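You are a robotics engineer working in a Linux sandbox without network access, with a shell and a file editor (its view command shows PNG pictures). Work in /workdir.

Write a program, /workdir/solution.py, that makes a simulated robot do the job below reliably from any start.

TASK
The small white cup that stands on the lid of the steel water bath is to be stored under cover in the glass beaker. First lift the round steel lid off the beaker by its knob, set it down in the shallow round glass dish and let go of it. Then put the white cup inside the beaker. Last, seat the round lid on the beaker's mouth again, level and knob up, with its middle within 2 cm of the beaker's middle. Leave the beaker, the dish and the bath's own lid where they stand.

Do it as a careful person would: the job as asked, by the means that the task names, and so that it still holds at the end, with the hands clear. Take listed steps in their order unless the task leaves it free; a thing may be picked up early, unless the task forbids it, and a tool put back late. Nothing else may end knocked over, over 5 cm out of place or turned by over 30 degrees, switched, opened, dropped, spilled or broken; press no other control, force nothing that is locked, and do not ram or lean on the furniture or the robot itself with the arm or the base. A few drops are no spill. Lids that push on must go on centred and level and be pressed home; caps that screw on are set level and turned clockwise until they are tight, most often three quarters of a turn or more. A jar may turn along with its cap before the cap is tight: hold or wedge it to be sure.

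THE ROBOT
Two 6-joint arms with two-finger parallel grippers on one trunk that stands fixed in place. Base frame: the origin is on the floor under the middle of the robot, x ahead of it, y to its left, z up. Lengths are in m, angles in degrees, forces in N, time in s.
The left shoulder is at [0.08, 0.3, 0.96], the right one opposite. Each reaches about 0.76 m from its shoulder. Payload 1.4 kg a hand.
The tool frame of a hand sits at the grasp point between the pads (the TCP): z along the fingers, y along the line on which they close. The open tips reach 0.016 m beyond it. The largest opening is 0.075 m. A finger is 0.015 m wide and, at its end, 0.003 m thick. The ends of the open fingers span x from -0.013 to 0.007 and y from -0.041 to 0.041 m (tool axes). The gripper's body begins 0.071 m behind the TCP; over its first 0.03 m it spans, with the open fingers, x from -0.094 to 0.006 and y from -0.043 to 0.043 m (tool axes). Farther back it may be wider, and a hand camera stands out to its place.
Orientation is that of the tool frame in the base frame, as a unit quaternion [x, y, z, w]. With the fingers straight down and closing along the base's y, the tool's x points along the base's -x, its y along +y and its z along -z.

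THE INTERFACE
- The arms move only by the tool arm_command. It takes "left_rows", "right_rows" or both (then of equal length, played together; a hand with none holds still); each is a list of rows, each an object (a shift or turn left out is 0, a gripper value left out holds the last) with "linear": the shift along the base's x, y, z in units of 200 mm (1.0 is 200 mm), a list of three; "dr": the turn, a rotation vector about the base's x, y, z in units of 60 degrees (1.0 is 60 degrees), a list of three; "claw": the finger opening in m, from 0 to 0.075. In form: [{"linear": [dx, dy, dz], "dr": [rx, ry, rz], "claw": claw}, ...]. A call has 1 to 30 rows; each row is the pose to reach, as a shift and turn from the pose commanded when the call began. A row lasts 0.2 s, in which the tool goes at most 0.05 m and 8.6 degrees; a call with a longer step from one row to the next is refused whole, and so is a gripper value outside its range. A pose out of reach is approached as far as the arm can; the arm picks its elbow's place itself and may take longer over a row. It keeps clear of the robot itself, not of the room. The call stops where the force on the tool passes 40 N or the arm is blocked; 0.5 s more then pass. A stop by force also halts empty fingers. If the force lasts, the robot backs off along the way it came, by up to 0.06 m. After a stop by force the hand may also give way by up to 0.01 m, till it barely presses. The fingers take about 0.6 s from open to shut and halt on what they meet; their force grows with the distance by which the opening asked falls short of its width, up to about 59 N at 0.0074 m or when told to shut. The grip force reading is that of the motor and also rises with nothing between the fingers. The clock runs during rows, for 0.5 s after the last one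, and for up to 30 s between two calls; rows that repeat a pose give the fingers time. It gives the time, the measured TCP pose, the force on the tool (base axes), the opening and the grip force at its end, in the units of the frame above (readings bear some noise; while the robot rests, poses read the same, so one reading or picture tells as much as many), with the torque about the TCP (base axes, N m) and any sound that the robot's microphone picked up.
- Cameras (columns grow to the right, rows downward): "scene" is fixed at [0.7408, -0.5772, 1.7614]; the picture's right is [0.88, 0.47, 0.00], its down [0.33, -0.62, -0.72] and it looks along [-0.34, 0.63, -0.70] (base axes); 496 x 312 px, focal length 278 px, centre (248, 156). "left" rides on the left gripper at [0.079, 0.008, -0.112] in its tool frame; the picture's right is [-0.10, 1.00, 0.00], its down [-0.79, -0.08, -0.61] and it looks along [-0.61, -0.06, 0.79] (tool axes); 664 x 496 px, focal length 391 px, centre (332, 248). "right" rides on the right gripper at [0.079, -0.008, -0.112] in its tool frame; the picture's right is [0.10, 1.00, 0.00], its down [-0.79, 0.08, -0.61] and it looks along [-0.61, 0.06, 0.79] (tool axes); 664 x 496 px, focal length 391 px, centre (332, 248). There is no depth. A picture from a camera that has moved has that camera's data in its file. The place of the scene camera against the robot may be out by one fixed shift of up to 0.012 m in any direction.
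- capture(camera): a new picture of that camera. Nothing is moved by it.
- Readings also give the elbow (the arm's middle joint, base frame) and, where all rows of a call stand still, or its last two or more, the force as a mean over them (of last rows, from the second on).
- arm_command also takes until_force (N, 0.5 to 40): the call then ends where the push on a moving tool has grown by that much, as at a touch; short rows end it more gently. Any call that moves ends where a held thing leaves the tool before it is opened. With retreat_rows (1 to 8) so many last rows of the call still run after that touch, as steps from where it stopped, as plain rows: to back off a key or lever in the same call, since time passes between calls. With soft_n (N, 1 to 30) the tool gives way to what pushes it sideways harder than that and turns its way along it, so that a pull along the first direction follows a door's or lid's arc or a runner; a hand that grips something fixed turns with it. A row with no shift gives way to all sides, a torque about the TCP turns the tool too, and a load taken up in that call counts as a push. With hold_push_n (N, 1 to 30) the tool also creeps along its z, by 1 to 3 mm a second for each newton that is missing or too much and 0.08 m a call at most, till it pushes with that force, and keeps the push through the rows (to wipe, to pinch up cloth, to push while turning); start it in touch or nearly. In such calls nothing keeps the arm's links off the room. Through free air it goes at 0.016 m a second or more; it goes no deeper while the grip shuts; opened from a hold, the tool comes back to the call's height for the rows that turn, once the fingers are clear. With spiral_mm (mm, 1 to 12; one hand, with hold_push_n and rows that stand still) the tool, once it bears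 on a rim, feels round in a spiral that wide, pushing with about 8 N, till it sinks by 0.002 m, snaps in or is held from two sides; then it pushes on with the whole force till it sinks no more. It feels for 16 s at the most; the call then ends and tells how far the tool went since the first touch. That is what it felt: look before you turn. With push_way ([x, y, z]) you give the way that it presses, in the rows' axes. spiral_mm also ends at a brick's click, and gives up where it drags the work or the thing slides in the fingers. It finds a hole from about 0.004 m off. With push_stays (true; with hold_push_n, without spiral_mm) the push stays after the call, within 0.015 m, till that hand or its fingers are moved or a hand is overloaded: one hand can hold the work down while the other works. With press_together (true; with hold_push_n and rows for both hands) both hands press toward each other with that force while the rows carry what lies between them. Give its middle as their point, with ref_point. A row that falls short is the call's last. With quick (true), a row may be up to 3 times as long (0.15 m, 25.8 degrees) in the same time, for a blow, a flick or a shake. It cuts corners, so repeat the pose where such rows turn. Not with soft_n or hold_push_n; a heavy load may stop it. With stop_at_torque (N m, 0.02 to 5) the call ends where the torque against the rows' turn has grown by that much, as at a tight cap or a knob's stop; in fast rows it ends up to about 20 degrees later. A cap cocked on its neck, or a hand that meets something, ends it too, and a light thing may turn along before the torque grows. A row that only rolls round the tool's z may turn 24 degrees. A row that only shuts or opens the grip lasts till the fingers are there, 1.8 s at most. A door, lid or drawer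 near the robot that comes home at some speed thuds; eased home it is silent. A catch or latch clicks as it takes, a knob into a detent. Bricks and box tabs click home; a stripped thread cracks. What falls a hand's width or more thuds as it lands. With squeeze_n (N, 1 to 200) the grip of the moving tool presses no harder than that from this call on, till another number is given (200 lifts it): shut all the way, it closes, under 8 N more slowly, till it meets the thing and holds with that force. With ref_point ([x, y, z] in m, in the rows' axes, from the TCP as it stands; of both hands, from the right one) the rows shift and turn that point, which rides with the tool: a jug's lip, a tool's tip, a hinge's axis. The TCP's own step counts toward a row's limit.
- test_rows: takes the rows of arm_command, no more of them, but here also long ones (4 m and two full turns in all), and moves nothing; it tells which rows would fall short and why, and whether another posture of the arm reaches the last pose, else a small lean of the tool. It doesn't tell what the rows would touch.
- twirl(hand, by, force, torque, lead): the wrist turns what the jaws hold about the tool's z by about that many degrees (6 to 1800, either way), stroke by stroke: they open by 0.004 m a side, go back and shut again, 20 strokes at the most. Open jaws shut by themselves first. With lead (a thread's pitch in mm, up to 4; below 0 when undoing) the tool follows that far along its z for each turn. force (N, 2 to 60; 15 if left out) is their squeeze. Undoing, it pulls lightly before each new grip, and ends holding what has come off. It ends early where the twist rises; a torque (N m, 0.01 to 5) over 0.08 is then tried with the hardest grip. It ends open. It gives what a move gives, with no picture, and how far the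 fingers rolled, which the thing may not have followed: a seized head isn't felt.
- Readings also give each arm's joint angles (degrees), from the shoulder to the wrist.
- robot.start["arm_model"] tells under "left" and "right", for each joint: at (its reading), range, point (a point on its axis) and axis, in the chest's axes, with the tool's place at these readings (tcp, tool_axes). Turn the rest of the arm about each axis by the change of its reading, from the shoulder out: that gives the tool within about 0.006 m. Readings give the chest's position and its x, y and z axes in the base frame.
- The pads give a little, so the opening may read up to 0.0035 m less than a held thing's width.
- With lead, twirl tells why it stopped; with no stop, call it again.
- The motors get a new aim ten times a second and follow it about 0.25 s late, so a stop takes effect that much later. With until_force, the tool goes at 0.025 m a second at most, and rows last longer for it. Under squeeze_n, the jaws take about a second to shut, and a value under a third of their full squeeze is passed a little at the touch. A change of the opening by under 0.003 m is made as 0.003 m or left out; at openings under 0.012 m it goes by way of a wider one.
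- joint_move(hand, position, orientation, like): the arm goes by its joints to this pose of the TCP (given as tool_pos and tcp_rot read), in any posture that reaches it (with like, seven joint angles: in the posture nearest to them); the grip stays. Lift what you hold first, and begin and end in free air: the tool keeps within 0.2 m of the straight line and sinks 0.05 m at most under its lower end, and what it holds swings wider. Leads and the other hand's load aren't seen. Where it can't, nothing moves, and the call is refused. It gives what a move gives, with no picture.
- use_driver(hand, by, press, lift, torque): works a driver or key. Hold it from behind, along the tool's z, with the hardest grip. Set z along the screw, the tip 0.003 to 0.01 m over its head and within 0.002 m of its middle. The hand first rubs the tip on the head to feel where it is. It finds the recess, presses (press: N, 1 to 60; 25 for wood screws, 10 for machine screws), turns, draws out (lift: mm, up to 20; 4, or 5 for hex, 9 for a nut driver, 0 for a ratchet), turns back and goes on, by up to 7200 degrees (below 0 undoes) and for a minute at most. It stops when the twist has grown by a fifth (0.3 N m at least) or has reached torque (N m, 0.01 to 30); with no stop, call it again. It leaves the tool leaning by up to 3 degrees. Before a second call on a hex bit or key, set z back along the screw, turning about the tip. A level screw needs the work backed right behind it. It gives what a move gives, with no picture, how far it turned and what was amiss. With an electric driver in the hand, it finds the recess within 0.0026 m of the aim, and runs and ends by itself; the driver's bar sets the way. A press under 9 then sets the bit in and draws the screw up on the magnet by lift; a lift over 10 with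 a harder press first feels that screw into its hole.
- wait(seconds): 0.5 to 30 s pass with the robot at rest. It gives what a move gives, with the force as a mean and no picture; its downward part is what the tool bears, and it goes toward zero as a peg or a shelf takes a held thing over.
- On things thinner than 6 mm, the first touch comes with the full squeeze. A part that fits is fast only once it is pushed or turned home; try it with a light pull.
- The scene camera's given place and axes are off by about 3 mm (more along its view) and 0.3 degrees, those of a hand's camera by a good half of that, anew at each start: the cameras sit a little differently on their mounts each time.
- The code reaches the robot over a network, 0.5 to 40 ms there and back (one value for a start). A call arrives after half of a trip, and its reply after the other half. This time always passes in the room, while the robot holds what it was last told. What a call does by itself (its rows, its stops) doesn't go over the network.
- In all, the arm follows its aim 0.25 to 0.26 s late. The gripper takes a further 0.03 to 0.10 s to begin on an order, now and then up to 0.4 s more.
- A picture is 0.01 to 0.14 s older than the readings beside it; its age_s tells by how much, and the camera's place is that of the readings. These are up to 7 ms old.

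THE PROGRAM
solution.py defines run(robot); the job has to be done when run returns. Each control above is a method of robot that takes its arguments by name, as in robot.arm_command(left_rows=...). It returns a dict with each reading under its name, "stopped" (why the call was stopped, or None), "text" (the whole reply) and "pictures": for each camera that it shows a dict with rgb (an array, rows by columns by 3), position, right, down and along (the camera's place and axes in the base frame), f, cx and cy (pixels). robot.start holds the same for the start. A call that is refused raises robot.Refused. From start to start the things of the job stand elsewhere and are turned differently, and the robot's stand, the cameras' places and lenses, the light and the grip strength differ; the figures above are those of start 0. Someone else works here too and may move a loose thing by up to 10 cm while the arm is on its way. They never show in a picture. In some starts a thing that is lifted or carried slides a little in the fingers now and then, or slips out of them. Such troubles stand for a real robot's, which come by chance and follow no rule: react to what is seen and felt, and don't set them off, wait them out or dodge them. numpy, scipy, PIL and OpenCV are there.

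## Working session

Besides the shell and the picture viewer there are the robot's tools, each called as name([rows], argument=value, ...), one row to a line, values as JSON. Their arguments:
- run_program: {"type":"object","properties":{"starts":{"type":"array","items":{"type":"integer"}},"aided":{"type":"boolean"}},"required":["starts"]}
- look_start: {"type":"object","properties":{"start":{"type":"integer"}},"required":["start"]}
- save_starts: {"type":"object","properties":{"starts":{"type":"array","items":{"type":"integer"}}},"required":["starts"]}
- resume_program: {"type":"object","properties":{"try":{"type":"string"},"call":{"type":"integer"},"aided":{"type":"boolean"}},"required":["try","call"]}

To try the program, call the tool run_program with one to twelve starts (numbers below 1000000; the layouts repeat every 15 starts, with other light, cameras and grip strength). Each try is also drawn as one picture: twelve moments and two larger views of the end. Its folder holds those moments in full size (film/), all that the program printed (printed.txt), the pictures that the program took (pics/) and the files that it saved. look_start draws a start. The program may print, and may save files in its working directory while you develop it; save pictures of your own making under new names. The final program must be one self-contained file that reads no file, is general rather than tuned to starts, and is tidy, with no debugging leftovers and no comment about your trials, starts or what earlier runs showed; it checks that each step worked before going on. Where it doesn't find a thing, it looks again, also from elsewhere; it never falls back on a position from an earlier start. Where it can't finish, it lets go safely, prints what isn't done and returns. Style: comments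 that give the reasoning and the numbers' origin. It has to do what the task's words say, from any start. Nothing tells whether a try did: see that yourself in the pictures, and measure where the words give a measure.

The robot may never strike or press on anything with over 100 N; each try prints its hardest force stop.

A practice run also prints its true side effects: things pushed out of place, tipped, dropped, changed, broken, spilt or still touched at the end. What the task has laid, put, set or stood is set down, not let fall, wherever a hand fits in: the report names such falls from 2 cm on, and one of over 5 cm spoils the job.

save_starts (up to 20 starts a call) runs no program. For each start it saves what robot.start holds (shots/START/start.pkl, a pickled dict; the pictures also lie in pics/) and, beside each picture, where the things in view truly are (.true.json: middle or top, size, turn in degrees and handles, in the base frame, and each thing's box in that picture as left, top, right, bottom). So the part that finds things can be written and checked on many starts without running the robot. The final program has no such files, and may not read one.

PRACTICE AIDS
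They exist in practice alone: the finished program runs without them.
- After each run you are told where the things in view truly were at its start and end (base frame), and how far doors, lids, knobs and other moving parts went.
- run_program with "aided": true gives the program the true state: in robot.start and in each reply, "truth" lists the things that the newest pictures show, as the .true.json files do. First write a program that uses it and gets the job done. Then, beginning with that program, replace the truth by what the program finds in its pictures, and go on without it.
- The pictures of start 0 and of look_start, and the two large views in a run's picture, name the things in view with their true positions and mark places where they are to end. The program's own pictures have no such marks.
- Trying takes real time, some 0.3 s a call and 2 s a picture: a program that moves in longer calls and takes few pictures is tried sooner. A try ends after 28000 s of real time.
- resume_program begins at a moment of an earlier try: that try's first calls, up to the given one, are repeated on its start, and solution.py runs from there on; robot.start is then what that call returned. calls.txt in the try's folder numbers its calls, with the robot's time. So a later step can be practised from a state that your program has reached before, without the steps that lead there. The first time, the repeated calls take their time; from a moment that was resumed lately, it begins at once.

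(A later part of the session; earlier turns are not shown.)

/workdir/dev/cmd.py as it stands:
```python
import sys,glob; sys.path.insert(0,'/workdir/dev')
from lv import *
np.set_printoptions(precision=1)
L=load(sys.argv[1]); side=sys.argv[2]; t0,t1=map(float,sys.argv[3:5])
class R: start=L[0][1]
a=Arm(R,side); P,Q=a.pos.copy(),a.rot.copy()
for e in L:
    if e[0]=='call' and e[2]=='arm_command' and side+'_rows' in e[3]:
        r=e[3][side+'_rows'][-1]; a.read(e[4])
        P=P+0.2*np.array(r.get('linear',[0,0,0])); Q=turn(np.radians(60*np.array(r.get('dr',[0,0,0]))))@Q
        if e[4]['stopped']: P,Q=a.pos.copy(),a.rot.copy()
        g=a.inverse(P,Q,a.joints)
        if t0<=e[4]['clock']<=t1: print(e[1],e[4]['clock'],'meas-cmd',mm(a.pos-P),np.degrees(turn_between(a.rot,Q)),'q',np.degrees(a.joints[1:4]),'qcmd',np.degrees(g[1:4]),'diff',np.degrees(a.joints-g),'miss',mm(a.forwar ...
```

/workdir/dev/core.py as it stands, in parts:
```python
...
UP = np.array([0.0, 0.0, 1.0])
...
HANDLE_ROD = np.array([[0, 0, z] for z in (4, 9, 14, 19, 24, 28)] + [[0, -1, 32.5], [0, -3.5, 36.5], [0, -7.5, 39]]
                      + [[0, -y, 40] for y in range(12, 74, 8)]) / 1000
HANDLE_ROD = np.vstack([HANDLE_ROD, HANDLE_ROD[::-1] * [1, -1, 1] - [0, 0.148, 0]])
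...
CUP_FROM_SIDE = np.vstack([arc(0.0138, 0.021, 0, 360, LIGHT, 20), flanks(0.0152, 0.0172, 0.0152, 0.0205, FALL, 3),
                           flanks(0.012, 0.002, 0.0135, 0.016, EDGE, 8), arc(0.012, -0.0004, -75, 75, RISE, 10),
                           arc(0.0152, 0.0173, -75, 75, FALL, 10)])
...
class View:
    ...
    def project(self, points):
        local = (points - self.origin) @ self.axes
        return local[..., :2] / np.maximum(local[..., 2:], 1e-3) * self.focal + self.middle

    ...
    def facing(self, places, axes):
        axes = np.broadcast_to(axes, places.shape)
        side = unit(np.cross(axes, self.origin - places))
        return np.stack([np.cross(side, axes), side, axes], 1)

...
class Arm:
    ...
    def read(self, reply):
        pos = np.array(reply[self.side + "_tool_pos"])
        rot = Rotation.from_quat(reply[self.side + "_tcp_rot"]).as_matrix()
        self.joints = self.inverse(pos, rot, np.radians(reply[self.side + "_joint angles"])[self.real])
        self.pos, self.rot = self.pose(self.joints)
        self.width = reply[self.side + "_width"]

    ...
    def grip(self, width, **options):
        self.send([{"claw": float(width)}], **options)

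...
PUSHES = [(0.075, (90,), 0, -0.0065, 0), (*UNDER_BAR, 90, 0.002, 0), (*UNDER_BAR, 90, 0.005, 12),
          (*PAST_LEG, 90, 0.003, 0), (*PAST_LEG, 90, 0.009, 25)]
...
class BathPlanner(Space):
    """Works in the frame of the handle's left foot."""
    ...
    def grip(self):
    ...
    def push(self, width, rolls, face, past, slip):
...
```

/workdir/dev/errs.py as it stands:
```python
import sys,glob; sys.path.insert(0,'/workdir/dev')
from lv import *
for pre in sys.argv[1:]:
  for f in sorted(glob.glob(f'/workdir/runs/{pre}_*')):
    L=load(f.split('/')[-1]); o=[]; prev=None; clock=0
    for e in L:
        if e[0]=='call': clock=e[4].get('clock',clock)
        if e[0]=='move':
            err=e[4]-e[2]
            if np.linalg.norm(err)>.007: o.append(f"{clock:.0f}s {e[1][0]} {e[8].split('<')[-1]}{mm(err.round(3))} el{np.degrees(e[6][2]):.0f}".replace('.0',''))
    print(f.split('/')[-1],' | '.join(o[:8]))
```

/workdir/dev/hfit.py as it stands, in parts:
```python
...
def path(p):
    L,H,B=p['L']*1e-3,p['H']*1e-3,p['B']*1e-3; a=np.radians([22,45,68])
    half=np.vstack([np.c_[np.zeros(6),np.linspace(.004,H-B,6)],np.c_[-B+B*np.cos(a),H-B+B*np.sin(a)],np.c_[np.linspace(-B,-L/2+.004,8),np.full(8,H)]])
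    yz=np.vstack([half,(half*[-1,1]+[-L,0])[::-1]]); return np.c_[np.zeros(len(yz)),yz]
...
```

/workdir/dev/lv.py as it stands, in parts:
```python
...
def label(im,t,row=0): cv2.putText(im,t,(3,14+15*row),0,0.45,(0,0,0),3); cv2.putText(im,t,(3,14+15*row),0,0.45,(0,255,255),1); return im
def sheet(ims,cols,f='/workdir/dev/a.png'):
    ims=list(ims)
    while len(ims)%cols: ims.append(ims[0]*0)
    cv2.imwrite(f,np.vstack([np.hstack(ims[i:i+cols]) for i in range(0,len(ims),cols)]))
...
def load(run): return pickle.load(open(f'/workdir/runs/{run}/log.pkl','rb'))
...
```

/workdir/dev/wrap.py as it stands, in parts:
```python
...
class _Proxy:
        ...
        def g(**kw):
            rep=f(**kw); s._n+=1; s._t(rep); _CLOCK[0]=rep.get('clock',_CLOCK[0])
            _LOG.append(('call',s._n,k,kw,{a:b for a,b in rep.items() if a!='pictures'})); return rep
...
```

run_program(starts=[63,68,69,70,75,78,80,73], aided=true)

```text
start 63: the program ran to its end; ended at 178 s after 138 calls; force stops 0; side effects: none; picture: runs/034_start63/film.png
truly, at the start (base frame, m): plug middle [0.554, -0.229, 1.008], turned 95.0 degrees; petri dish middle [0.56, -0.372, 0.907], turned 5.0 degrees; small white cup middle [0.619, 0.335, 1.198], turned -90.0 degrees; lab beaker middle [0.554, -0.231, 0.947], turned 95.0 degrees; air pump middle [0.483, 0.504, 0.949], turned -15.0 degrees; steel bath lid middle [0.615, 0.16, 1.207], turned -90.0 degrees
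truly, at the end (base frame, m): plug middle [0.56, -0.232, 1.008], turned 95.0 degrees; petri dish middle [0.56, -0.372, 0.907], turned 5.0 degrees; small white cup middle [0.574, -0.235, 0.915], turned -94.0 degrees; lab beaker middle [0.56, -0.233, 0.947], turned 105.0 degrees; air pump middle [0.483, 0.504, 0.949], turned -15.0 degrees; steel bath lid middle [0.615, 0.16, 1.207], turned -90.0 degrees; rotameter valve middle [0.61, 0.403, 1.288], turned to 0.0 degrees (shut 0.0, open 270.0)
truly, parts that move: rotameter valve turns from 0 (shut) to 270 (open) degrees: 0 at the start, 0 to 0 on the way, 0 at the end; air pump knob turns from 0 (shut) to 270 (open) degrees: 0 at the start, 0 to 0 on the way, 0 at the end; upper boss thumb screw turns from 0 (shut) to 180 (open) degrees: -0 at the start, -0 to -0 on the way, -0 at the end; centre boss thumb screw turns from 0 (shut) to 180 (open) degrees: -0 at the start, -0 to -0 on the way, -0 at the end; upper boss wing screw turns from 0 (shut) to 180 (open) degrees: 0 at the start, 0 to 0 on the way, 0 at the end; lower boss wing screw turns from 0 (shut) to 180 (open) degrees: 0 at the start, 0 to 0 on the way, 0 at the end; centre boss wing screw turns from 0 (shut) to 180 (open) degrees: 0 at the start, 0 to 0 on the way, 0 at the end; warming bath switch turns from -10 (shut) to 10 (open) degrees: 10 at the start, 10 to 10 on the way, 10 at the end
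Done: the cup is under cover.

start 68: the program ran to its end; ended at 172 s after 121 calls; force stops 0; side effects: none; picture: runs/034_start68/film.png
truly, at the start (base frame, m): plug middle [0.519, -0.132, 1.008], turned -120.0 degrees; petri dish middle [0.579, -0.313, 0.907], turned -53.0 degrees; lab beaker middle [0.52, -0.13, 0.947], turned -120.0 degrees; air pump middle [0.483, 0.504, 0.949], turned -15.0 degrees; air pump knob middle [0.468, 0.503, 1.004], turned to 0.0 degrees (shut 0.0, open 270.0); outer rig lead middle [0.384, 0.697, 0.781]
truly, at the end (base frame, m): plug middle [0.519, -0.131, 1.008], turned -120.0 degrees; petri dish middle [0.579, -0.313, 0.907], turned -53.0 degrees; small white cup middle [0.517, -0.146, 0.915], turned -9.0 degrees; lab beaker middle [0.521, -0.131, 0.947], turned -120.0 degrees; air pump knob middle [0.468, 0.503, 1.004], turned to 0.0 degrees (shut 0.0, open 270.0); air pump middle [0.483, 0.504, 0.949], turned -15.0 degrees; steel bath lid middle [0.615, 0.16, 1.207], turned -90.0 degrees; rotameter valve middle [0.61, 0.403, 1.288], turned to 0.0 degrees (shut 0.0, open 270.0)
truly, parts that move: air pump knob turns from 0 (shut) to 270 (open) degrees: 0 at the start, 0 to 0 on the way, 0 at the end; rotameter valve turns from 0 (shut) to 270 (open) degrees: 0 at the start, 0 to 0 on the way, 0 at the end; upper boss thumb screw turns from 0 (shut) to 180 (open) degrees: -0 at the start, -0 to -0 on the way, -0 at the end; centre boss thumb screw turns from 0 (shut) to 180 (open) degrees: -0 at the start, -0 to -0 on the way, -0 at the end; upper boss wing screw turns from 0 (shut) to 180 (open) degrees: 0 at the start, 0 to 0 on the way, 0 at the end; lower boss wing screw turns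 from 0 (shut) to 180 (open) degrees: 0 at the start, 0 to 0 on the way, 0 at the end; centre boss wing screw turns from 0 (shut) to 180 (open) degrees: 0 at the start, 0 to 0 on the way, 0 at the end; warming bath switch turns from -10 (shut) to 10 (open) degrees: 10 at the start, 10 to 10 on the way, 10 at the end
Done: the cup is under cover.

start 69: the program ran to its end; ended at 180 s after 129 calls; force stops 0; side effects: none; picture: runs/034_start69/film.png
truly, at the start (base frame, m): plug middle [0.504, -0.114, 1.008], turned 4.0 degrees; petri dish middle [0.384, -0.216, 0.907], turned -41.0 degrees; small white cup middle [0.569, 0.385, 1.198], turned -90.0 degrees; lab beaker middle [0.502, -0.114, 0.947], turned 4.0 degrees; steel bath lid middle [0.565, 0.21, 1.207], turned -90.0 degrees; air pump middle [0.433, 0.554, 0.949], turned -15.0 degrees; rotameter valve middle [0.56, 0.453, 1.288], turned to 0.0 degrees (shut 0.0, open 270.0)
truly, at the end (base frame, m): plug middle [0.504, -0.114, 1.008], turned 4.0 degrees; petri dish middle [0.384, -0.214, 0.907], turned -41.0 degrees; small white cup middle [0.511, -0.124, 0.915], turned -76.0 degrees; lab beaker middle [0.503, -0.113, 0.947], turned 4.0 degrees; steel bath lid middle [0.565, 0.21, 1.207], turned -90.0 degrees; rotameter valve middle [0.56, 0.453, 1.288], turned to 0.0 degrees (shut 0.0, open 270.0); air pump middle [0.433, 0.554, 0.949], turned -15.0 degrees
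truly, parts that move: rotameter valve turns from 0 (shut) to 270 (open) degrees: 0 at the start, 0 to 0 on the way, 0 at the end; air pump knob turns from 0 (shut) to 270 (open) degrees: 0 at the start, 0 to 0 on the way, 0 at the end; warming bath switch turns from -10 (shut) to 10 (open) degrees: 10 at the start, 10 to 10 on the way, 10 at the end; warming bath temperature knob turns from 0 (shut) to 270 (open) degrees: 98 at the start, 98 to 98 on the way, 98 at the end; centre boss thumb screw turns from 0 (shut) to 180 (open) degrees: -0 at the start, -0 to -0 on the way, -0 at the end; upper boss thumb screw turns from 0 (shut) to 180 (open) degrees: -0 at the start, -0 to -0 on the way, -0 at the end; lower boss wing screw turns from 0 (shut) to 180 (open) degrees: 0 at the start, 0 to 0 on the way, 0 at the end; lower boss thumb screw turns from 0 (shut) to 180 (open) degrees: -0 at the start, -0 to -0 on the way, -0 at the end
Done: the cup is under cover.

start 70: the program ran to its end; ended at 173 s after 135 calls; force stops 0; side effects: none; picture: runs/034_start70/film.png
truly, at the start (base frame, m): plug middle [0.466, -0.143, 1.008], turned -177.0 degrees; petri dish middle [0.511, -0.297, 0.907], turned -151.0 degrees; small white cup middle [0.619, 0.335, 1.198], turned -90.0 degrees; lab beaker middle [0.468, -0.143, 0.947], turned -177.0 degrees; air pump middle [0.483, 0.504, 0.949], turned -15.0 degrees; air pump knob middle [0.468, 0.503, 1.004], turned to 0.0 degrees (shut 0.0, open 270.0); outer rig lead middle [0.384, 0.697, 0.781]
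truly, at the end (base frame, m): plug middle [0.47, -0.14, 1.008], turned -176.0 degrees; petri dish middle [0.511, -0.297, 0.907], turned -151.0 degrees; small white cup middle [0.473, -0.151, 0.915], turned -111.0 degrees; lab beaker middle [0.47, -0.142, 0.947], turned -177.0 degrees; air pump knob middle [0.468, 0.503, 1.004], turned to 0.0 degrees (shut 0.0, open 270.0); air pump middle [0.483, 0.504, 0.949], turned -15.0 degrees; steel bath lid middle [0.615, 0.16, 1.207], turned -90.0 degrees; rotameter valve middle [0.61, 0.403, 1.288], turned to 0.0 degrees (shut 0.0, open 270.0)
truly, parts that move: air pump knob turns from 0 (shut) to 270 (open) degrees: 0 at the start, 0 to 0 on the way, 0 at the end; rotameter valve turns from 0 (shut) to 270 (open) degrees: 0 at the start, 0 to 0 on the way, 0 at the end; upper boss thumb screw turns from 0 (shut) to 180 (open) degrees: -0 at the start, -0 to -0 on the way, -0 at the end; centre boss thumb screw turns from 0 (shut) to 180 (open) degrees: -0 at the start, -0 to -0 on the way, -0 at the end; upper boss wing screw turns from 0 (shut) to 180 (open) degrees: 0 at the start, 0 to 0 on the way, 0 at the end; lower boss thumb screw turns from 0 (shut) to 180 (open) degrees: -0 at the start, -0 to -0 on the way, -0 at the end; lower boss wing screw turns from 0 (shut) to 180 (open) degrees: 0 at the start, 0 to 0 on the way, 0 at the end; centre boss wing screw turns from 0 (shut) to 180 (open) degrees: 0 at the start, 0 to 0 on the way, 0 at the end
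Done: the cup is under cover.

start 75: the program ran to its end; ended at 194 s after 139 calls; force stops 0; side effects: none; picture: runs/034_start75/film.png
truly, at the start (base frame, m): plug middle [0.593, -0.172, 1.008], turned -115.0 degrees; petri dish middle [0.447, -0.264, 0.907], turned 127.0 degrees; small white cup middle [0.619, 0.335, 1.198], turned -90.0 degrees; lab beaker middle [0.594, -0.17, 0.947], turned -115.0 degrees; air pump middle [0.483, 0.504, 0.949], turned -15.0 degrees; air pump knob middle [0.468, 0.503, 1.004], turned to 0.0 degrees (shut 0.0, open 270.0); outer rig lead middle [0.384, 0.697, 0.781]
truly, at the end (base frame, m): plug middle [0.593, -0.174, 1.008], turned -116.0 degrees; petri dish middle [0.447, -0.263, 0.907], turned 127.0 degrees; small white cup middle [0.603, -0.18, 0.915], turned -127.0 degrees; lab beaker middle [0.594, -0.17, 0.947], turned -115.0 degrees; air pump knob middle [0.468, 0.503, 1.004], turned to 0.0 degrees (shut 0.0, open 270.0); air pump middle [0.483, 0.504, 0.949], turned -15.0 degrees; steel bath lid middle [0.615, 0.16, 1.207], turned -90.0 degrees; rotameter valve middle [0.61, 0.403, 1.288], turned to 0.0 degrees (shut 0.0, open 270.0)
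truly, parts that move: air pump knob turns from 0 (shut) to 270 (open) degrees: 0 at the start, 0 to 0 on the way, 0 at the end; rotameter valve turns from 0 (shut) to 270 (open) degrees: 0 at the start, 0 to 0 on the way, 0 at the end; centre boss thumb screw turns from 0 (shut) to 180 (open) degrees: -0 at the start, -0 to -0 on the way, -0 at the end; upper boss thumb screw turns from 0 (shut) to 180 (open) degrees: -0 at the start, -0 to -0 on the way, -0 at the end; lower boss thumb screw turns from 0 (shut) to 180 (open) degrees: -0 at the start, -0 to -0 on the way, -0 at the end; lower boss wing screw turns from 0 (shut) to 180 (open) degrees: 0 at the start, 0 to 0 on the way, 0 at the end; upper boss wing screw turns from 0 (shut) to 180 (open) degrees: 0 at the start, 0 to 0 on the way, 0 at the end; centre boss wing screw turns from 0 (shut) to 180 (open) degrees: 0 at the start, 0 to 0 on the way, 0 at the end
Trouble: the cup has been moved.
Trouble: the cup has been moved.
Done: the cup is under cover.

start 78: the program ran to its end; ended at 344 s after 219 calls; force stops 4, the hardest at 47 N; side effects: none; picture: runs/034_start78/film.png
truly, at the start (base frame, m): plug middle [0.554, -0.229, 1.008], turned 95.0 degrees; petri dish middle [0.56, -0.372, 0.907], turned 5.0 degrees; small white cup middle [0.619, 0.335, 1.198], turned -90.0 degrees; lab beaker middle [0.554, -0.231, 0.947], turned 95.0 degrees; air pump middle [0.483, 0.504, 0.949], turned -15.0 degrees
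truly, at the end (base frame, m): plug middle [0.566, -0.228, 1.008], turned 95.0 degrees; petri dish middle [0.56, -0.371, 0.907], turned 5.0 degrees; small white cup middle [0.573, -0.237, 0.915], turned -41.0 degrees; lab beaker middle [0.564, -0.23, 0.947], turned 93.0 degrees; steel bath lid middle [0.615, 0.159, 1.207], turned -90.0 degrees; rotameter valve middle [0.61, 0.403, 1.288], turned to -0.0 degrees (shut 0.0, open 270.0)
truly, parts that move: rotameter valve turns from 0 (shut) to 270 (open) degrees: 0 at the start, 0 to 0.3 on the way, -0 at the end; air pump knob turns from 0 (shut) to 270 (open) degrees: 0 at the start, 0 to 0 on the way, 0 at the end; upper boss thumb screw turns from 0 (shut) to 180 (open) degrees: -0 at the start, -0 to -0 on the way, -0 at the end; centre boss thumb screw turns from 0 (shut) to 180 (open) degrees: -0 at the start, -0 to -0 on the way, -0 at the end; upper boss wing screw turns from 0 (shut) to 180 (open) degrees: 0 at the start, 0 to 0 on the way, 0 at the end; lower boss wing screw turns from 0 (shut) to 180 (open) degrees: 0 at the start, 0 to 0 on the way, 0 at the end; centre boss wing screw turns from 0 (shut) to 180 (open) degrees: 0 at the start, 0 to 0 on the way, 0 at the end; warming bath switch turns from -10 (shut) to 10 (open) degrees: 10 at the start, 10 to 10 on the way, 10 at the end
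Trouble: the fingers have missed the cup.
Trouble: the left arm stopped in row 6 (left hand): the force on the tool passed its limit at 40 N (the readings are from after the stop); the commanded pose is now the measured one.
Trouble: the left arm stopped in row 5 (left hand): the force on the tool passed its limit at 47 N (the readings are from after the stop); the commanded pose is now the measured one.
Trouble: the left arm stopped in row 4 (left hand): the force on the tool passed its limit at 43 N (the readings are from after the stop); the commanded pose is now the measured one.
Trouble: the left arm stopped in row 4 (left hand): the force on the tool passed its limit at 40 N (the readings are from after the stop); the commanded pose is now the measured one.
Done: the cup is under cover.

start 80: the program ran to its end; ended at 176 s after 122 calls; force stops 0; side effects: none; picture: runs/034_start80/film.png
truly, at the start (base frame, m): plug middle [0.527, -0.103, 1.008], turned 127.0 degrees; petri dish middle [0.392, -0.236, 0.907], turned 23.0 degrees; small white cup middle [0.569, 0.435, 1.198], turned -90.0 degrees; lab beaker middle [0.528, -0.104, 0.947], turned 127.0 degrees; steel bath lid middle [0.565, 0.26, 1.207], turned -90.0 degrees; air pump middle [0.433, 0.604, 0.949], turned -15.0 degrees; rotameter valve middle [0.56, 0.503, 1.288], turned to 0.0 degrees (shut 0.0, open 270.0)
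truly, at the end (base frame, m): plug middle [0.524, -0.105, 1.008], turned 125.0 degrees; petri dish middle [0.394, -0.237, 0.907], turned 22.0 degrees; small white cup middle [0.541, -0.106, 0.915], turned -83.0 degrees; lab beaker middle [0.528, -0.104, 0.947], turned 127.0 degrees; steel bath lid middle [0.565, 0.26, 1.207], turned -90.0 degrees; rotameter valve middle [0.56, 0.503, 1.288], turned to 0.0 degrees (shut 0.0, open 270.0); air pump middle [0.433, 0.604, 0.949], turned -15.0 degrees
truly, parts that move: rotameter valve turns from 0 (shut) to 270 (open) degrees: 0 at the start, 0 to 0 on the way, 0 at the end; warming bath switch turns from -10 (shut) to 10 (open) degrees: 10 at the start, 10 to 10 on the way, 10 at the end; lower boss wing screw turns from 0 (shut) to 180 (open) degrees: 0 at the start, 0 to 0 on the way, 0 at the end; lower boss thumb screw turns from 0 (shut) to 180 (open) degrees: -0 at the start, -0 to -0 on the way, -0 at the end; warming bath temperature knob turns from 0 (shut) to 270 (open) degrees: 98 at the start, 98 to 98 on the way, 98 at the end; centre boss thumb screw turns from 0 (shut) to 180 (open) degrees: -0 at the start, -0 to -0 on the way, -0 at the end; upper boss thumb screw turns from 0 (shut) to 180 (open) degrees: -0 at the start, -0 to -0 on the way, -0 at the end; centre boss wing screw turns from 0 (shut) to 180 (open) degrees: 0 at the start, 0 to 0 on the way, 0 at the end
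Done: the cup is under cover.

start 73: the program ran to its end; ended at 165 s after 127 calls; force stops 0; side effects: none; picture: runs/034_start73/film.png
truly, at the start (base frame, m): plug middle [0.461, -0.084, 1.008], turned 43.0 degrees; petri dish middle [0.493, -0.346, 0.907], turned 80.0 degrees; small white cup middle [0.569, 0.435, 1.198], turned -90.0 degrees; lab beaker middle [0.46, -0.085, 0.947], turned 43.0 degrees; steel bath lid middle [0.565, 0.26, 1.207], turned -90.0 degrees; air pump knob middle [0.418, 0.603, 1.004], turned to 0.0 degrees (shut 0.0, open 270.0); air pump middle [0.433, 0.604, 0.949], turned -15.0 degrees; rotameter valve middle [0.56, 0.503, 1.288], turned to 0.0 degrees (shut 0.0, open 270.0)
truly, at the end (base frame, m): plug middle [0.462, -0.083, 1.008], turned 43.0 degrees; petri dish middle [0.493, -0.344, 0.907], turned 81.0 degrees; small white cup middle [0.468, -0.091, 0.915], turned -108.0 degrees; lab beaker middle [0.461, -0.085, 0.947], turned 43.0 degrees; steel bath lid middle [0.565, 0.26, 1.207], turned -90.0 degrees; air pump knob middle [0.418, 0.603, 1.004], turned to 0.0 degrees (shut 0.0, open 270.0); rotameter valve middle [0.56, 0.503, 1.288], turned to 0.0 degrees (shut 0.0, open 270.0); air pump middle [0.433, 0.604, 0.949], turned -15.0 degrees
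truly, parts that move: air pump knob turns from 0 (shut) to 270 (open) degrees: 0 at the start, 0 to 0 on the way, 0 at the end; rotameter valve turns from 0 (shut) to 270 (open) degrees: 0 at the start, 0 to 0 on the way, 0 at the end; warming bath switch turns from -10 (shut) to 10 (open) degrees: 10 at the start, 10 to 10 on the way, 10 at the end; lower boss wing screw turns from 0 (shut) to 180 (open) degrees: 0 at the start, 0 to 0 on the way, 0 at the end; lower boss thumb screw turns from 0 (shut) to 180 (open) degrees: -0 at the start, -0 to -0 on the way, -0 at the end; warming bath temperature knob turns from 0 (shut) to 270 (open) degrees: 98 at the start, 98 to 98 on the way, 98 at the end; centre boss thumb screw turns from 0 (shut) to 180 (open) degrees: -0 at the start, -0 to -0 on the way, -0 at the end; upper boss thumb screw turns from 0 (shut) to 180 (open) degrees: -0 at the start, -0 to -0 on the way, -0 at the end
Done: the cup is under cover.
```

```bash
cd /workdir; python dev/lv.py 034_start78 50 200 -m | cut -c1-200 | grep -v "^[0-9]*s #[0-9]* r to"
```

```text
54s #32 fit_held LID 0.39 err [3.7,-2.4,0.3] tilt [-0.2  0.5] slid [0.9,-0.4,3.3]
54s #32 track DISH 0.56 err [3.0,-2.0,-0.6] chg [-2.2,-1.7,2.3]
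58s #35 right claw 0.04 -> 0.0399 0.0
59s #37 track LID 0.39 err [2.9,-3.5,0.2] chg [-1.1,0.5,1.8]
59s #37 fit_held LID 0.40 err [3.7,-3.6,-0.1] tilt [-1.0  0.3] slid [0.8,-0.0,-0.3]
63s #39 l to [494.5,282.3,1256.1] err [-0.7,1.1,-1.5] p59 w74.9 find_cup_on_bath
63s #40 handle 0.21 chg [5.2,-2.0,-0.9] err [0.5,0.3,-0.3] true cup [0.0,0.0,0.0] 0
63s #40 search CUP_FRO 0.43 err [-0.5,-1.2,0.7]
66s #41 l to [531.7,360.4,1255.8] err [1.0,0.5,-0.0] p67 w74.9 aim_at_cup
66s #42 handle 0.23 chg [-0.2,3.1,-2.4] err [0.3,3.3,-2.7] true cup [0.0,0.0,0.0] 0
66s #42 track CUP_FRO 0.44 err [3.4,-0.4,-2.7] chg [4.1,-2.2,0.0]
66s #42 plan [3,-4,0] [-24, 82, 4] 0.037 start [6,-3,11] way [-82,37,80] stroke None room 9
68s #43 left claw 0.037 -> 0.0369 0.0
70s #44 l to [532.4,374.2,1283.5] err [-0.2,-0.8,-1.0] p82 w36.9 reach_for_cup
72s #45 l to [573.5,355.9,1243.5] err [-1.2,1.2,0.8] p82 w36.9 reach_for_cup
72s #46 l to [573.5,355.9,1243.5] err [0.1,0.3,-2.1] p82 w36.9 reach_for_cup
73s #47 l to [573.5,355.9,1243.5] err [0.4,-0.1,0.1] p82 w36.9 reach_for_cup
75s #48 l to [598.2,344.9,1219.5] err [0.4,0.4,-0.2] p82 w36.9 reach_for_cup
76s #49 l to [614.6,337.6,1203.5] err [-0.9,0.6,1.7] p82 w36.9 reach_for_cup
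77s #50 l to [614.6,337.6,1203.5] err [-0.9,-0.1,0.8] p82 w36.9 reach_for_cup
80s #51 left claw 0.0 -> 0.0 0.1
81s #52 left claw 0.0369 -> 0.0369 0.0
81s #52 TROUBLE the fingers have missed the cup seize<reach_for_cup<stow_cup
82s #53 l to [614.6,337.6,1206.5] err [-0.3,1.6,-2.4] p82 w36.9 attempt
83s #54 l to [598.2,344.9,1222.5] err [4.0,-0.3,-2.3] p82 w36.9 attempt
84s #55 l to [573.5,355.9,1246.5] err [-0.2,-1.2,2.8] p82 w36.9 attempt
86s #56 l to [532.4,374.2,1286.5] err [-1.3,-0.7,1.0] p82 w36.9 attempt
87s #57 l to [462.4,374.2,1283.5] err [-1.7,-1.2,2.3] p82 w36.9 attempt
89s #58 l to [499.4,283.3,1252.8] err [0.6,0.6,2.1] p59 w36.9 find_cup_on_bath
89s #59 handle 0.17 chg [-2.3,-2.2,1.8] err [-2.0,1.2,-0.9] true cup [42.0,-35.0,0.0] 0
89s #59 search CUP_FRO 0.38 err [-1.2,-0.5,0.7]
94s #60 l to [540.8,327.0,1249.1] err [0.7,0.8,-1.3] p66 w36.9 aim_at_cup
94s #61 handle 0.28 chg [2.5,3.2,-0.7] err [0.5,4.3,-1.6] true cup [42.0,-35.0,0.0] 0
94s #61 track CUP_FRO 0.39 err [9.6,-3.0,-1.6] chg [8.2,-5.6,0.0]
94s #61 plan [51,-42,0] [-52, 86, 20] 0.0 start [-12,-13,14] way [-55,71,0] stroke [13,10,0] room 6
98s #62 left claw 0.0 -> 0.0004 0.1
101s #63 l to [591.5,365.7,1206.2] err [-1.7,-1.0,2.2] p86 w0.4 reach_for_cup
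102s #64 l to [591.5,365.7,1206.2] err [-0.2,-0.2,0.4] p86 w0.4 reach_for_cup
103s #65 l to [619.2,330.3,1206.2] err [-2.5,0.1,-1.7] p86 w0.4 reach_for_cup
104s #66 l to [619.2,330.3,1206.2] err [0.3,0.5,0.1] p86 w0.4 reach_for_cup
106s #67 l to [635.8,309.0,1206.2] err [1.1,1.7,1.7] p86 w0.4 reach_for_cup
106s #68 l to [635.8,309.0,1206.2] err [0.5,0.2,-0.1] p86 w0.4 reach_for_cup
108s #69 l to [646.9,294.8,1206.2] err [-0.8,-0.3,2.1] p86 w0.4 reach_for_cup
108s #70 l to [646.9,294.8,1206.2] err [1.3,-0.3,-0.2] p86 w0.4 reach_for_cup
110s #71 l to [659.5,304.7,1206.2] err [0.1,-1.6,1.8] p86 w0.4 reach_for_cup
110s #72 l to [659.5,304.7,1206.2] err [-0.4,-0.6,-1.1] p86 w0.4 reach_for_cup
112s #73 l to [646.9,294.8,1206.2] err [0.7,3.6,-1.8] p86 w0.4 reach_for_cup
113s #74 l to [635.8,309.0,1206.2] err [0.5,-2.1,-0.2] p86 w0.4 reach_for_cup
114s #75 l to [619.2,330.3,1206.2] err [2.2,0.4,0.1] p86 w0.4 reach_for_cup
116s #76 l to [591.5,365.7,1206.2] err [-1.1,-0.9,0.2] p86 w0.4 reach_for_cup
117s #77 l to [521.5,365.7,1206.2] err [-0.0,1.2,0.6] p86 w0.4 reach_for_cup
120s #78 l to [499.7,284.3,1253.9] err [0.6,-0.3,1.0] p59 w0.4 find_cup_on_bath
120s #79 handle 0.18 chg [-2.2,-3.4,1.0] err [-1.7,0.9,-0.6] true cup [65.0,-33.0,0.0] 0
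120s #79 search CUP_FRO 0.32 err [3.8,-0.6,-0.4]
126s #80 l to [540.1,347.3,1241.2] err [-1.4,-0.4,-0.8] p69 w0.4 aim_at_cup
126s #81 handle 0.26 chg [1.8,5.2,-1.0] err [0.2,6.1,-1.6] true cup [65.0,-33.0,0.0] 0
126s #81 track CUP_FRO 0.47 err [6.8,-3.6,-1.6] chg [1.1,-8.2,0.0]
126s #81 plan [72,-43,0] [-36, 84, 12] 0.037 start [6,-4,11] way [-73,53,0] stroke None room -3
130s #82 left claw 0.037 -> 0.0372 0.0
132s #83 l to [610.3,355.3,1203.9] err [-1.9,-1.6,1.4] p84 w37.2 reach_for_cup
134s #84 l to [610.3,355.3,1203.9] err [-0.6,-1.1,-1.9] p84 w37.2 reach_for_cup
134s #85 l to [610.3,355.3,1203.9] err [-0.3,-0.7,-1.4] p84 w37.2 reach_for_cup
135s #86 l to [610.3,355.3,1203.9] err [-0.1,0.9,-1.4] p84 w37.2 reach_for_cup
137s #87 STOP stopped in row 6 (left hand): the force on the tool passed its limit at 40 N (the readings are from after the stop); the commanded pose is now the measured one
137s #87 TROUBLE the left arm stopped in row 6 (left hand): the force on the tool passed its limit at 40 N (the readings are from after the stop); the commanded pose is now the measured one send<move<
137s #87 l to [646.7,328.9,1203.9] err [-41.1,19.6,-4.4] p84 w36.9 reach_for_cup
138s #88 l to [610.3,355.3,1206.9] err [5.3,1.6,-2.9] p84 w37.2 attempt
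140s #89 l to [540.3,355.3,1203.9] err [3.6,-0.5,4.2] p84 w37.2 attempt
143s #90 l to [499.3,286.1,1253.9] err [3.5,1.0,1.2] p59 w37.2 find_cup_on_bath
143s #91 handle 0.17 chg [-2.1,-5.3,0.8] err [-1.9,0.8,-0.8] true cup [65.0,-33.0,0.0] 0
143s #91 search CUP_FRO 0.36 err [4.1,-0.7,-0.0]
149s #92 l to [539.9,347.2,1241.0] err [0.4,0.6,0.5] p69 w37.2 aim_at_cup
149s #93 handle 0.17 chg [3.3,2.4,-1.9] err [1.4,3.2,-2.7] true cup [65.0,-33.0,0.0] 0
149s #93 track CUP_FRO 0.47 err [7.5,-4.0,-2.7] chg [0.1,-5.7,0.0]
149s #93 plan [71,-40,0] [-39, 84, 20] 0.037 start [5,-4,11] way [-70,57,0] stroke None room -2
151s #94 left claw 0.037 -> 0.0372 0.1
154s #95 l to [613.6,358.5,1202.6] err [-0.9,1.1,0.7] p84 w37.2 reach_for_cup
155s #96 l to [613.6,358.5,1202.6] err [-0.5,-1.1,0.3] p84 w37.2 reach_for_cup
157s #97 l to [648.5,330.2,1202.6] err [-29.4,16.7,-1.3] p84 w35.7 reach_for_cup
158s #98 STOP stopped in row 5 (left hand): the force on the tool passed its limit at 47 N (the readings are from after the stop); the commanded pose is now the measured one
158s #98 TROUBLE the left arm stopped in row 5 (left hand): the force on the tool passed its limit at 47 N (the readings are from after the stop); the commanded pose is now the measured one send<move<
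158s #98 l to [648.5,330.2,1202.6] err [-35.1,12.0,-1.5] p84 w34.2 reach_for_cup
159s #99 l to [613.6,358.5,1205.6] err [7.1,1.7,-2.3] p84 w34.2 attempt
161s #100 l to [543.6,358.5,1202.6] err [3.4,1.0,-0.5] p84 w34.2 attempt
164s #101 l to [500.5,283.2,1252.8] err [3.2,2.6,4.4] p59 w34.2 find_cup_on_bath
164s #102 handle 0.18 chg [-1.8,-3.1,3.5] err [-0.4,0.1,0.8] true cup [66.0,-33.0,0.0] 0
164s #102 search CUP_FRO 0.40 err [-3.3,-1.4,1.0]
169s #103 l to [542.1,335.6,1246.5] err [0.2,-0.1,-0.4] p66 w34.2 aim_at_cup
169s #104 handle 0.22 chg [0.4,5.7,-1.9] err [-0.1,5.8,-1.1] true cup [66.0,-33.0,0.0] 0
169s #104 track CUP_FRO 0.43 err [4.2,-1.5,-1.1] chg [7.1,-5.7,0.0]
169s #104 plan [70,-40,0] [-39, 84, 20] 0.037 start [5,-4,11] way [-70,57,0] stroke None room -2
173s #105 left claw 0.037 -> 0.0372 0.1
175s #106 l to [611.3,361.0,1204.2] err [0.6,1.6,-1.8] p84 w37.2 reach_for_cup
176s #107 l to [611.3,361.0,1204.2] err [0.5,-0.3,-1.3] p84 w37.2 reach_for_cup
178s #108 l to [646.2,332.7,1204.2] err [-26.3,14.3,-0.2] p84 w35.7 reach_for_cup
179s #109 STOP stopped in row 4 (left hand): the force on the tool passed its limit at 43 N (the readings are from after the stop); the commanded pose is now the measured one
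179s #109 TROUBLE the left arm stopped in row 4 (left hand): the force on the tool passed its limit at 43 N (the readings are from after the stop); the commanded pose is now the measured one send<move
179s #109 l to [646.2,332.7,1204.2] err [-32.2,10.2,-2.7] p84 w35.0 reach_for_cup
180s #110 l to [611.3,361.0,1207.2] err [8.4,3.4,-2.2] p84 w33.8 attempt
182s #111 l to [541.3,361.0,1204.2] err [1.8,1.9,2.5] p84 w33.8 attempt
185s #112 l to [499.1,285.8,1254.4] err [3.6,1.1,2.4] p59 w33.8 find_cup_on_bath
185s #113 handle 0.20 chg [-0.1,-5.3,1.2] err [-0.2,0.5,0.0] true cup [66.0,-33.0,0.0] 0
185s #113 search CUP_FRO 0.34 err [4.5,-0.6,0.1]
190s #114 l to [542.4,336.4,1245.7] err [1.0,0.2,-0.4] p66 w33.8 aim_at_cup
190s #115 handle 0.25 chg [0.3,4.8,-1.4] err [0.1,5.3,-1.4] true cup [66.0,-33.0,0.0] 0
190s #115 track CUP_FRO 0.39 err [3.8,-1.0,-1.4] chg [-1.0,-5.2,0.0]
190s #115 plan [70,-39,0] [-39, 84, 20] 0.037 start [5,-4,11] way [-70,57,0] stroke None room -1
193s #116 left claw 0.037 -> 0.0369 0.1
196s #117 l to [610.9,361.4,1203.9] err [0.2,1.0,0.5] p84 w36.9 reach_for_cup
198s #118 l to [645.8,333.1,1203.9] err [-25.7,14.4,-1.0] p84 w35.7 reach_for_cup
199s #119 STOP stopped in row 4 (left hand): the force on the tool passed its limit at 40 N (the readings are from after the stop); the commanded pose is now the measured one
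199s #119 TROUBLE the left arm stopped in row 4 (left hand): the force on the tool passed its limit at 40 N (the readings are from after the stop); the commanded pose is now the measured one send<move
199s #119 l to [645.8,333.1,1203.9] err [-30.5,11.9,-0.9] p84 w36.9 reach_for_cup
200s #120 l to [610.9,361.4,1206.9] err [4.9,-0.1,-2.1] p84 w36.9 attempt
```

```bash
cd /workdir; python dev/lv.py 034_start63 135 162 -m | cut -c1-200;  python dev/cmd.py 034_start63 right 135 162 | cut -c1-160; python dev/errs.py 034 | cut -c1-250
```

```text
136s #101 r to [557.2,-231.7,1019.3] err [0.6,1.0,2.8] p24 w11.5 lower_cup
137s #102 r to [557.2,-231.7,1019.3] err [-0.7,-0.6,-1.6] p24 w11.5 lower_cup
138s #103 r to [557.2,-231.7,1019.3] err [1.1,-0.4,-2.1] p24 w11.5 lower_cup
140s #104 r to [558.8,-231.6,992.6] err [1.2,0.4,1.5] p21 w11.5 stow_cup
141s #105 r to [559.3,-231.6,981.6] err [-0.6,0.8,-1.1] p20 w11.5 stow_cup
142s #106 r to [559.3,-231.6,976.6] err [-1.9,-0.0,-4.7] p20 w11.5 lower_cup
143s #107 r to [559.3,-231.6,976.6] err [0.3,-0.4,8.6] p20 w11.5 lower_cup
144s #108 r to [559.3,-231.6,976.6] err [-0.3,-0.3,-2.0] p20 w11.5 lower_cup
145s #109 r to [559.3,-231.6,976.6] err [0.4,0.1,-3.3] p20 w11.5 lower_cup
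146s #110 right claw 0.012 -> 0.0115 0.1
146s #111 right claw 0.016 -> 0.0155 0.0
147s #112 right claw 0.02 -> 0.0205 0.1
149s #113 r to [557.8,-231.7,1006.4] err [0.0,1.4,6.2] p23 w20.5 stow_cup
150s #114 r to [555.7,-231.8,1038.9] err [0.6,-0.3,-4.2] p27 w20.5 stow_cup
150s #115 track BEAKER 0.60 err [1.3,0.4,3.8] chg [4.5,-2.5,0.3]
150s #115 fit_held CUP_FRO -0.07 err [-4.2,-4.2,110.2] tilt [-14.8  -8.1] slid [5.3,1.9,8.6]
152s #116 r to [556.3,-232.2,1055.0] err [-0.6,0.3,-2.2] p30 w20.5 lower_cup
152s #116 choose right [-4, 32, 0] take_lid
153s #117 right claw 0.05 -> 0.0505 0.0
154s #118 r to [556.8,-231.9,1062.6] err [-0.8,-1.7,-0.4] p31 w50.5 approach
156s #119 r to [530.7,-373.2,1062.5] err [-2.1,-1.3,-4.5] p32 w50.5 approach
157s #120 r to [530.7,-373.2,977.0] err [2.2,-0.3,0.1] p32 w50.5 approach
157s #121 track LID 0.38 err [3.8,-1.2,-0.6] chg [-0.7,2.6,0.9]
159s #122 r to [559.9,-372.8,932.9] err [2.1,0.4,2.1] p32 w50.5 approach
160s #123 r to [559.9,-372.8,932.9] err [-1.4,1.1,0.4] p32 w50.5 approach
161s #124 r to [559.9,-372.8,932.9] err [-1.4,-0.4,-1.1] p32 w50.5 approach
101 135.8 meas-cmd [-0.2,-1.7,4.8] [-0.2 -0.8  0.0] q [43.3 34.5 74.0] qcmd [44.2 33.8 74.5] diff [-0.1 -0.9  0.8 -0.6  0.2 -0.2] miss [-0.0,-0.0,-0.0]
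102 136.8 meas-cmd [-0.2,-0.3,4.1] [-0.3 -0.4  0.3] q [44.4 33.4 75.2] qcmd [44.3 34.5 74.6] diff [ 0.1  0.1 -1.0  0.6  0.2 -0.3] miss [-0.0,-0.0,-0.0]
103 137.9 meas-cmd [0.2,-0.7,-7.5] [-0.5  1.1  0.2] q [43.7 34.8 73.9] qcmd [42.7 35.2 73.4] diff [ 0.0  1.0 -0.4  0.5  0.2 -0.4] miss [-0.0,-0.0,-0.0]
104 139.7 meas-cmd [-0.1,-0.5,5.0] [-0.1 -0.8  0.2] q [44.8 38.2 71.6] qcmd [45.6 37.8 72.0] diff [ 0.0 -0.8  0.4 -0.4  0.1 -0.3] miss [-0.0,-0.0,-0.0]
105 141.0 meas-cmd [-1.1,0.2,3.0] [-0.1 -0.2  0.0] q [45.9 39.0 71.5] qcmd [46.3 39.0 71.4] diff [ 0.1 -0.4  0.1  0.2  0.2  0.0] miss [-0.0,-0.0,-0.0]
106 141.9 meas-cmd [-2.3,0.7,-11.1] [-0.4  1.6 -0.0] q [45.2 42.2 69.6] qcmd [44.4 41.4 69.6] diff [0.2 0.8 0.8 0.0 0.3 0.1] miss [-0.0,-0.0,-0.0]
107 142.9 meas-cmd [-0.1,0.0,-1.9] [-0.4  0.3  0.1] q [44.8 40.1 70.5] qcmd [44.4 40.5 70.2] diff [ 0.1  0.4 -0.3  0.3  0.3 -0.1] miss [-0.0,-0.0,0.0]
108 143.8 meas-cmd [-1.9,-0.2,3.5] [-0.2 -0.1  0.1] q [45.1 41.9 69.5] qcmd [45.7 41.6 69.3] diff [ 0.1 -0.6  0.2  0.2  0.1 -0.1] miss [-0.0,-0.0,-0.0]
109 144.8 meas-cmd [-0.5,0.6,-0.9] [ 0.2 -0.2  0.4] q [45.0 42.4 69.0] qcmd [45.7 40.9 70.0] diff [ 0.0 -0.7  1.5 -1.0 -0.3 -0.3] miss [-0.0,-0.0,-0.0]
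110 145.5 meas-cmd [-0.4,0.6,-0.9] [ 0.2 -0.2  0.4] q [45.1 42.3 69.0] qcmd [45.7 40.9 70.0] diff [ 0.0 -0.6  1.4 -0.9 -0.3 -0.3] miss [-0.0,-0.0,-0.0]
111 146.5 meas-cmd [-0.6,0.7,-0.9] [0.2 0.1 0.3] q [45.4 41.6 69.6] qcmd [45.7 40.9 70.0] diff [ 0.0 -0.3  0.7 -0.4 -0.3 -0.2] miss [-0.0,-0.0,-0.0]
112 147.2 meas-cmd [-0.6,0.7,-0.8] [0.2 0.1 0.3] q [45.4 41.6 69.6] qcmd [45.7 40.9 70.0] diff [ 0.0 -0.3  0.7 -0.4 -0.3 -0.2] miss [-0.0,-0.0,-0.0]
113 149.2 meas-cmd [0.2,0.4,-2.5] [0.4 0.4 0.2] q [42.7 37.8 72.0] qcmd [42.3 38.0 71.9] diff [-0.1  0.4 -0.2  0.1 -0.5 -0.0] miss [-0.0,-0.0,-0.0]
114 150.4 meas-cmd [1.2,-0.5,-9.9] [-0.1  1.2  0.3] q [40.8 36.4 72.6] qcmd [39.8 36.1 72.7] diff [-0.1  1.0  0.3 -0.1 -0.3 -0.3] miss [-0.0,-0.0,-0.0]
116 152.0 meas-cmd [-0.7,-0.2,-8.2] [-0.1  1.3 -0.2] q [37.7 38.3 70.7] qcmd [37.1 37.7 70.4] diff [-0.0  0.6  0.5  0.2  0.0  0.2] miss [-0.0,-0.0,-0.0]
117 153.0 meas-cmd [0.4,-0.2,-3.8] [-0.1  0.6  0.0] q [37.7 37.5 70.8] qcmd [37.1 37.7 70.4] diff [-0.0  0.6 -0.3  0.3  0.0 -0.0] miss [-0.0,-0.0,0.0]
118 153.9 meas-cmd [-1.2,-1.0,4.8] [-0.1 -0.6  0.1] q [37.7 36.2 71.6] qcmd [38.3 36.0 71.7] diff [-0.0 -0.7  0.1 -0.1  0.1 -0.2] miss [-0.0,-0.0,-0.0]
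119 155.7 meas-cmd [-1.7,-1.2,-6.9] [-0.2  1.2 -0.1] q [26.3 55.8 62.9] qcmd [26.0 55.2 62.7] diff [-0.0  0.4  0.6  0.2  0.4 -0.1] miss [-0.0,0.0,-0.0]
120 157.1 meas-cmd [0.9,-3.4,-4.5] [-0.3  1.1 -0.2] q [22.7 80.1 41.8] qcmd [21.4 81.3 40.8] diff [-0.2  1.3 -1.2  1.0  0.3 -0.3] miss [-0.0,0.0,-0.0]
122 159.2 meas-cmd [-0.2,-1.7,3.9] [-0.2 -0.5  0.3] q [28.9 81.0 33.6] qcmd [29.4 80.9 33.6] diff [-0.2 -0.5  0.1 -0.0 -0.3 -0.5] miss [-0.0,0.0,-0.0]
123 160.2 meas-cmd [-0.5,-1.0,4.2] [-0.1 -0.6  0.1] q [28.9 81.1 34.4] qcmd [29.6 80.8 34.6] diff [-0.1 -0.7  0.4 -0.2 -0.1 -0.3] miss [-0.0,0.0,-0.0]
124 161.1 meas-cmd [-0.7,0.6,2.9] [ 0.2 -0.5 -0.1] q [29.0 81.1 34.3] qcmd [29.7 80.6 34.7] diff [-0.0 -0.7  0.6 -0.4 -0.2  0.2] miss [-0.0,0.0,-0.0]
034_start63 129s r lower_cup[-3,-0,-6] el43 | 143s r lower_cup[0,-0,9] el40
034_start68 
034_start69 143s r stow_cup[0,-0,-7] el43
034_start70 47s r move_lid[-1,2,-7] el90
034_start73 
034_start75 
034_start78 137s l reach_for_cup[-41,20,-4] el55 | 157s l reach_for_cup[-29,17,-1] el53 | 158s l reach_for_cup[-35,12,-2] el52 | 159s l attempt[7,2,-2] el61 | 178s l reach_for_cup[-26,14,-0] el53 | 179s l reach_for_cup[-32,10,-3] el52 | 180s l attemp
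034_start80 136s r stow_cup[-0,1,-7] el38
```

```bash
cd /workdir; cat > dev/map.py <<'E'
import pickle,sys,time
exec(open('/workdir/dev/core.py').read())
class R0: start=pickle.load(open('/workdir/shots/0/start.pkl','rb'))
l=Arm(R0,'left')
first=np.array([[.619,.335,1.187],[.569,.385,1.187],[.619,.235,1.187],[.569,.435,1.187]][int(sys.argv[1])]); foot=first+[-.024,-.035,0]
X=range(10,100,12)
print('    ',*['%16d'%x for x in X])
for y in (12,0,-12,-24,-36,-48,-60,-72):
    o=[]
    for x in X:
        if np.hypot(x,y)>103: continue
        P=BathPlanner(l,foot,first+np.r_[x,y,0]/1e3); g=P.grip(); s='g%.0f'%(g.room*1e3)
        if g.room<=.0045:
            w,p=max((P.push(*m) for m in PUSHES),key=lambda o:o[0]); s+=' %s%.0f(%.0f,%.0f)'%('p' if w>-.5 else 'x',p.room*1e3,*p.stroke[:2]*1e3)
        o.append('%16s'%s)
    print('%4d'%y,*o,flush=True)
E
(python dev/map.py 0 > /tmp/m0 &  python dev/map.py 3 > /tmp/m3; wait); cat /tmp/m0 /tmp/m3; python dev/lv.py 034_start78 200 300 -q | cut -c1-150; grep -h "true cup" <(for d in runs/0[12][0-9]_* runs/034*; do python dev/lv.py $(basename $d) 2>/dev/null | grep "true cup" | grep -v "cup \[-\?[0-2].0,-\?[0-2].0," | head -1; done) | sed 's/.*true cup//' | tr '\n' ' '
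```

```text
                   10               22               34               46               58               70               82               94
  12              g12               g9               g7               g5               g5               g5               g5       g4 x8(1,4)
   0              g10               g9               g7               g5      g3 x8(4,-2)      g4 x10(4,7)               g5       g3 x6(3,7)
 -12               g5               g6               g5      g3 p7(2,16)     g1 x10(3,-2)     g2 x6(10,12)       g4 x4(2,3)      g4 x4(6,10)
 -24    g-0 p1(17,17)     g2 p5(12,11)     g1 p4(15,18)     g0 p8(11,12)    g-1 p7(13,15)      g0 p2(9,26)     g0 p-2(5,19)      g1 p0(5,24)
 -36   g-3 p-6(18,40)    g-4 p5(-1,12)    g-2 p4(16,12)    g-2 p6(15,13)    g-3 p6(15,13)    g-1 p1(15,13)   g-1 p-2(17,17)     g0 p-0(6,23)
 -48     g-3 p8(20,4)     g-10 p8(8,1)     g-9 p4(0,20)    g-7 p3(20,13)    g-6 p3(16,12)   g-4 p-3(22,17)   g-2 p-4(11,26)
 -60     g-3 p8(24,3)     g-5 p7(3,24)     g-9 p4(0,32)    g-13 p4(0,16)   g-9 p-2(23,16)   g-8 p-7(15,29)    g-6 p-9(0,68)
 -72     g-3 p8(24,3)     g-4 p6(5,36)    g-10 p4(0,44)    g-12 p4(0,28) g-14 p-11(16,74) g-12 p-15(-16,74)
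                   10               22               34               46               58               70               82               94
  12              g12               g9               g6               g5               g5               g5               g5       g4 x8(3,8)
   0              g10               g9               g7      g4 x9(4,-2)      g4 x8(4,-2)               g5       g4 x7(2,4)               g5
 -12               g5               g6               g5      g3 p7(2,16)    g1 p-9(-8,18)    g3 p-7(-8,18)       g3 x5(5,6)       g4 x6(4,7)
 -24    g-0 p1(17,17)     g2 p4(17,17)     g2 p4(15,18)    g-0 p6(15,18)    g-1 p8(13,15)      g1 p2(9,26)     g1 p1(-7,15)    g2 p2(-13,29)
 -36   g-4 p-6(18,40)    g-7 p5(-1,12)     g-3 p2(0,12)    g-2 p5(15,13)    g-3 p4(17,17)   g-2 p-3(18,16)     g0 p1(-7,15)    g1 p3(-13,29)
 -48     g-4 p8(20,4)      g-4 p8(8,1)    g-11 p4(0,20)     g-7 p3(2,12)    g-6 p0(24,21)    g-4 p-6(0,52)   g-2 p-3(-3,44)
 -60     g-7 p8(24,3)     g-7 p7(3,24)     g-9 p4(0,32)    g-12 p4(0,16)  g-9 p-9(-11,30)    g-6 p-6(0,68)   g-3 p-3(-4,60)
 -72     g-7 p8(24,3)     g-8 p6(5,36)    g-11 p4(0,44)    g-12 p4(0,28)  g-12 p-10(5,76)    g-9 p-8(0,76)
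210s #125 plan [66,-35,0] [-48, 84, 30] 0.0 start [-11,-14,14] way [-60,67,0] stroke [15,13,0] room 4
243s #146 plan [90,-30,0] [-27, 84, 20] 0.037 start [6,-3,11] way [-80,41,20] stroke None room 1
275s #166 choose right [0, 20, 0] pinch_stance
 [-55.0,2.0,0.0] 0  [46.0,-24.0,0.0] 0  [-198.0,-202.0,-296.0] 82  [-146.0,-174.0,-296.0] 82  [-184.0,-195.0,-287.0] 0  [-208.0,-364.0,-287.0] 180  [-139.0,-267.0,-287.0] 0  [-203.0,-318.0,-296.0] 82  [-2.0,-84.0,0.0] 0  [42.0,-35.0,0.0] 0 
```

```bash
cd /workdir; cat > dev/hv.py <<'E'
import sys; sys.path.insert(0,'/workdir/dev')
from lv import *
L=load(sys.argv[1]); T=list(map(float,sys.argv[2:])); ims=[]
for e in L:
    if e[0]=='fit_handle' and any(abs(L[e[1]][5]-t)<1 for t in T):
        a=L[e[1]][2]; v=View(*a); P=[v.project(e[4][0]+HANDLE_ROD)]
        for x in L:
            if x[0] in('track','search') and x[1]==e[1]: P.append(v.project(x[4][0]+CUP_FROM_SIDE[:,:3]@v.facing(x[4][0][None],UP)[0])); break
        uv=np.vstack(P); c=(uv.max(0)+uv.min(0))/2; k=min(640/(np.ptp(uv[:,0])+40),420/(np.ptp(uv[:,1])+40)); M=np.array([[-k,0,320+c[0]*k],[0,-k,210+c[1]*k]])
        o=cv2.warpAffine(np.ascontiguousarray(a[0]['rgb'][...,::-1]),M,(640,420),flags=cv2.INTER_CUBIC)
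        for p in uv@M[:,:2].T+M[:,2]: cv2.circle(o,(int(p[0]*16),int(p[1]*16)),18,(0,0,255),-1,cv2.LINE_AA,4)
        ims.append(label(o,'%.0f'%L[e[1]][5]))
sheet(ims,2)
E
python dev/hv.py 034_start78 89 94 126 210
```

```text
(no output)
```

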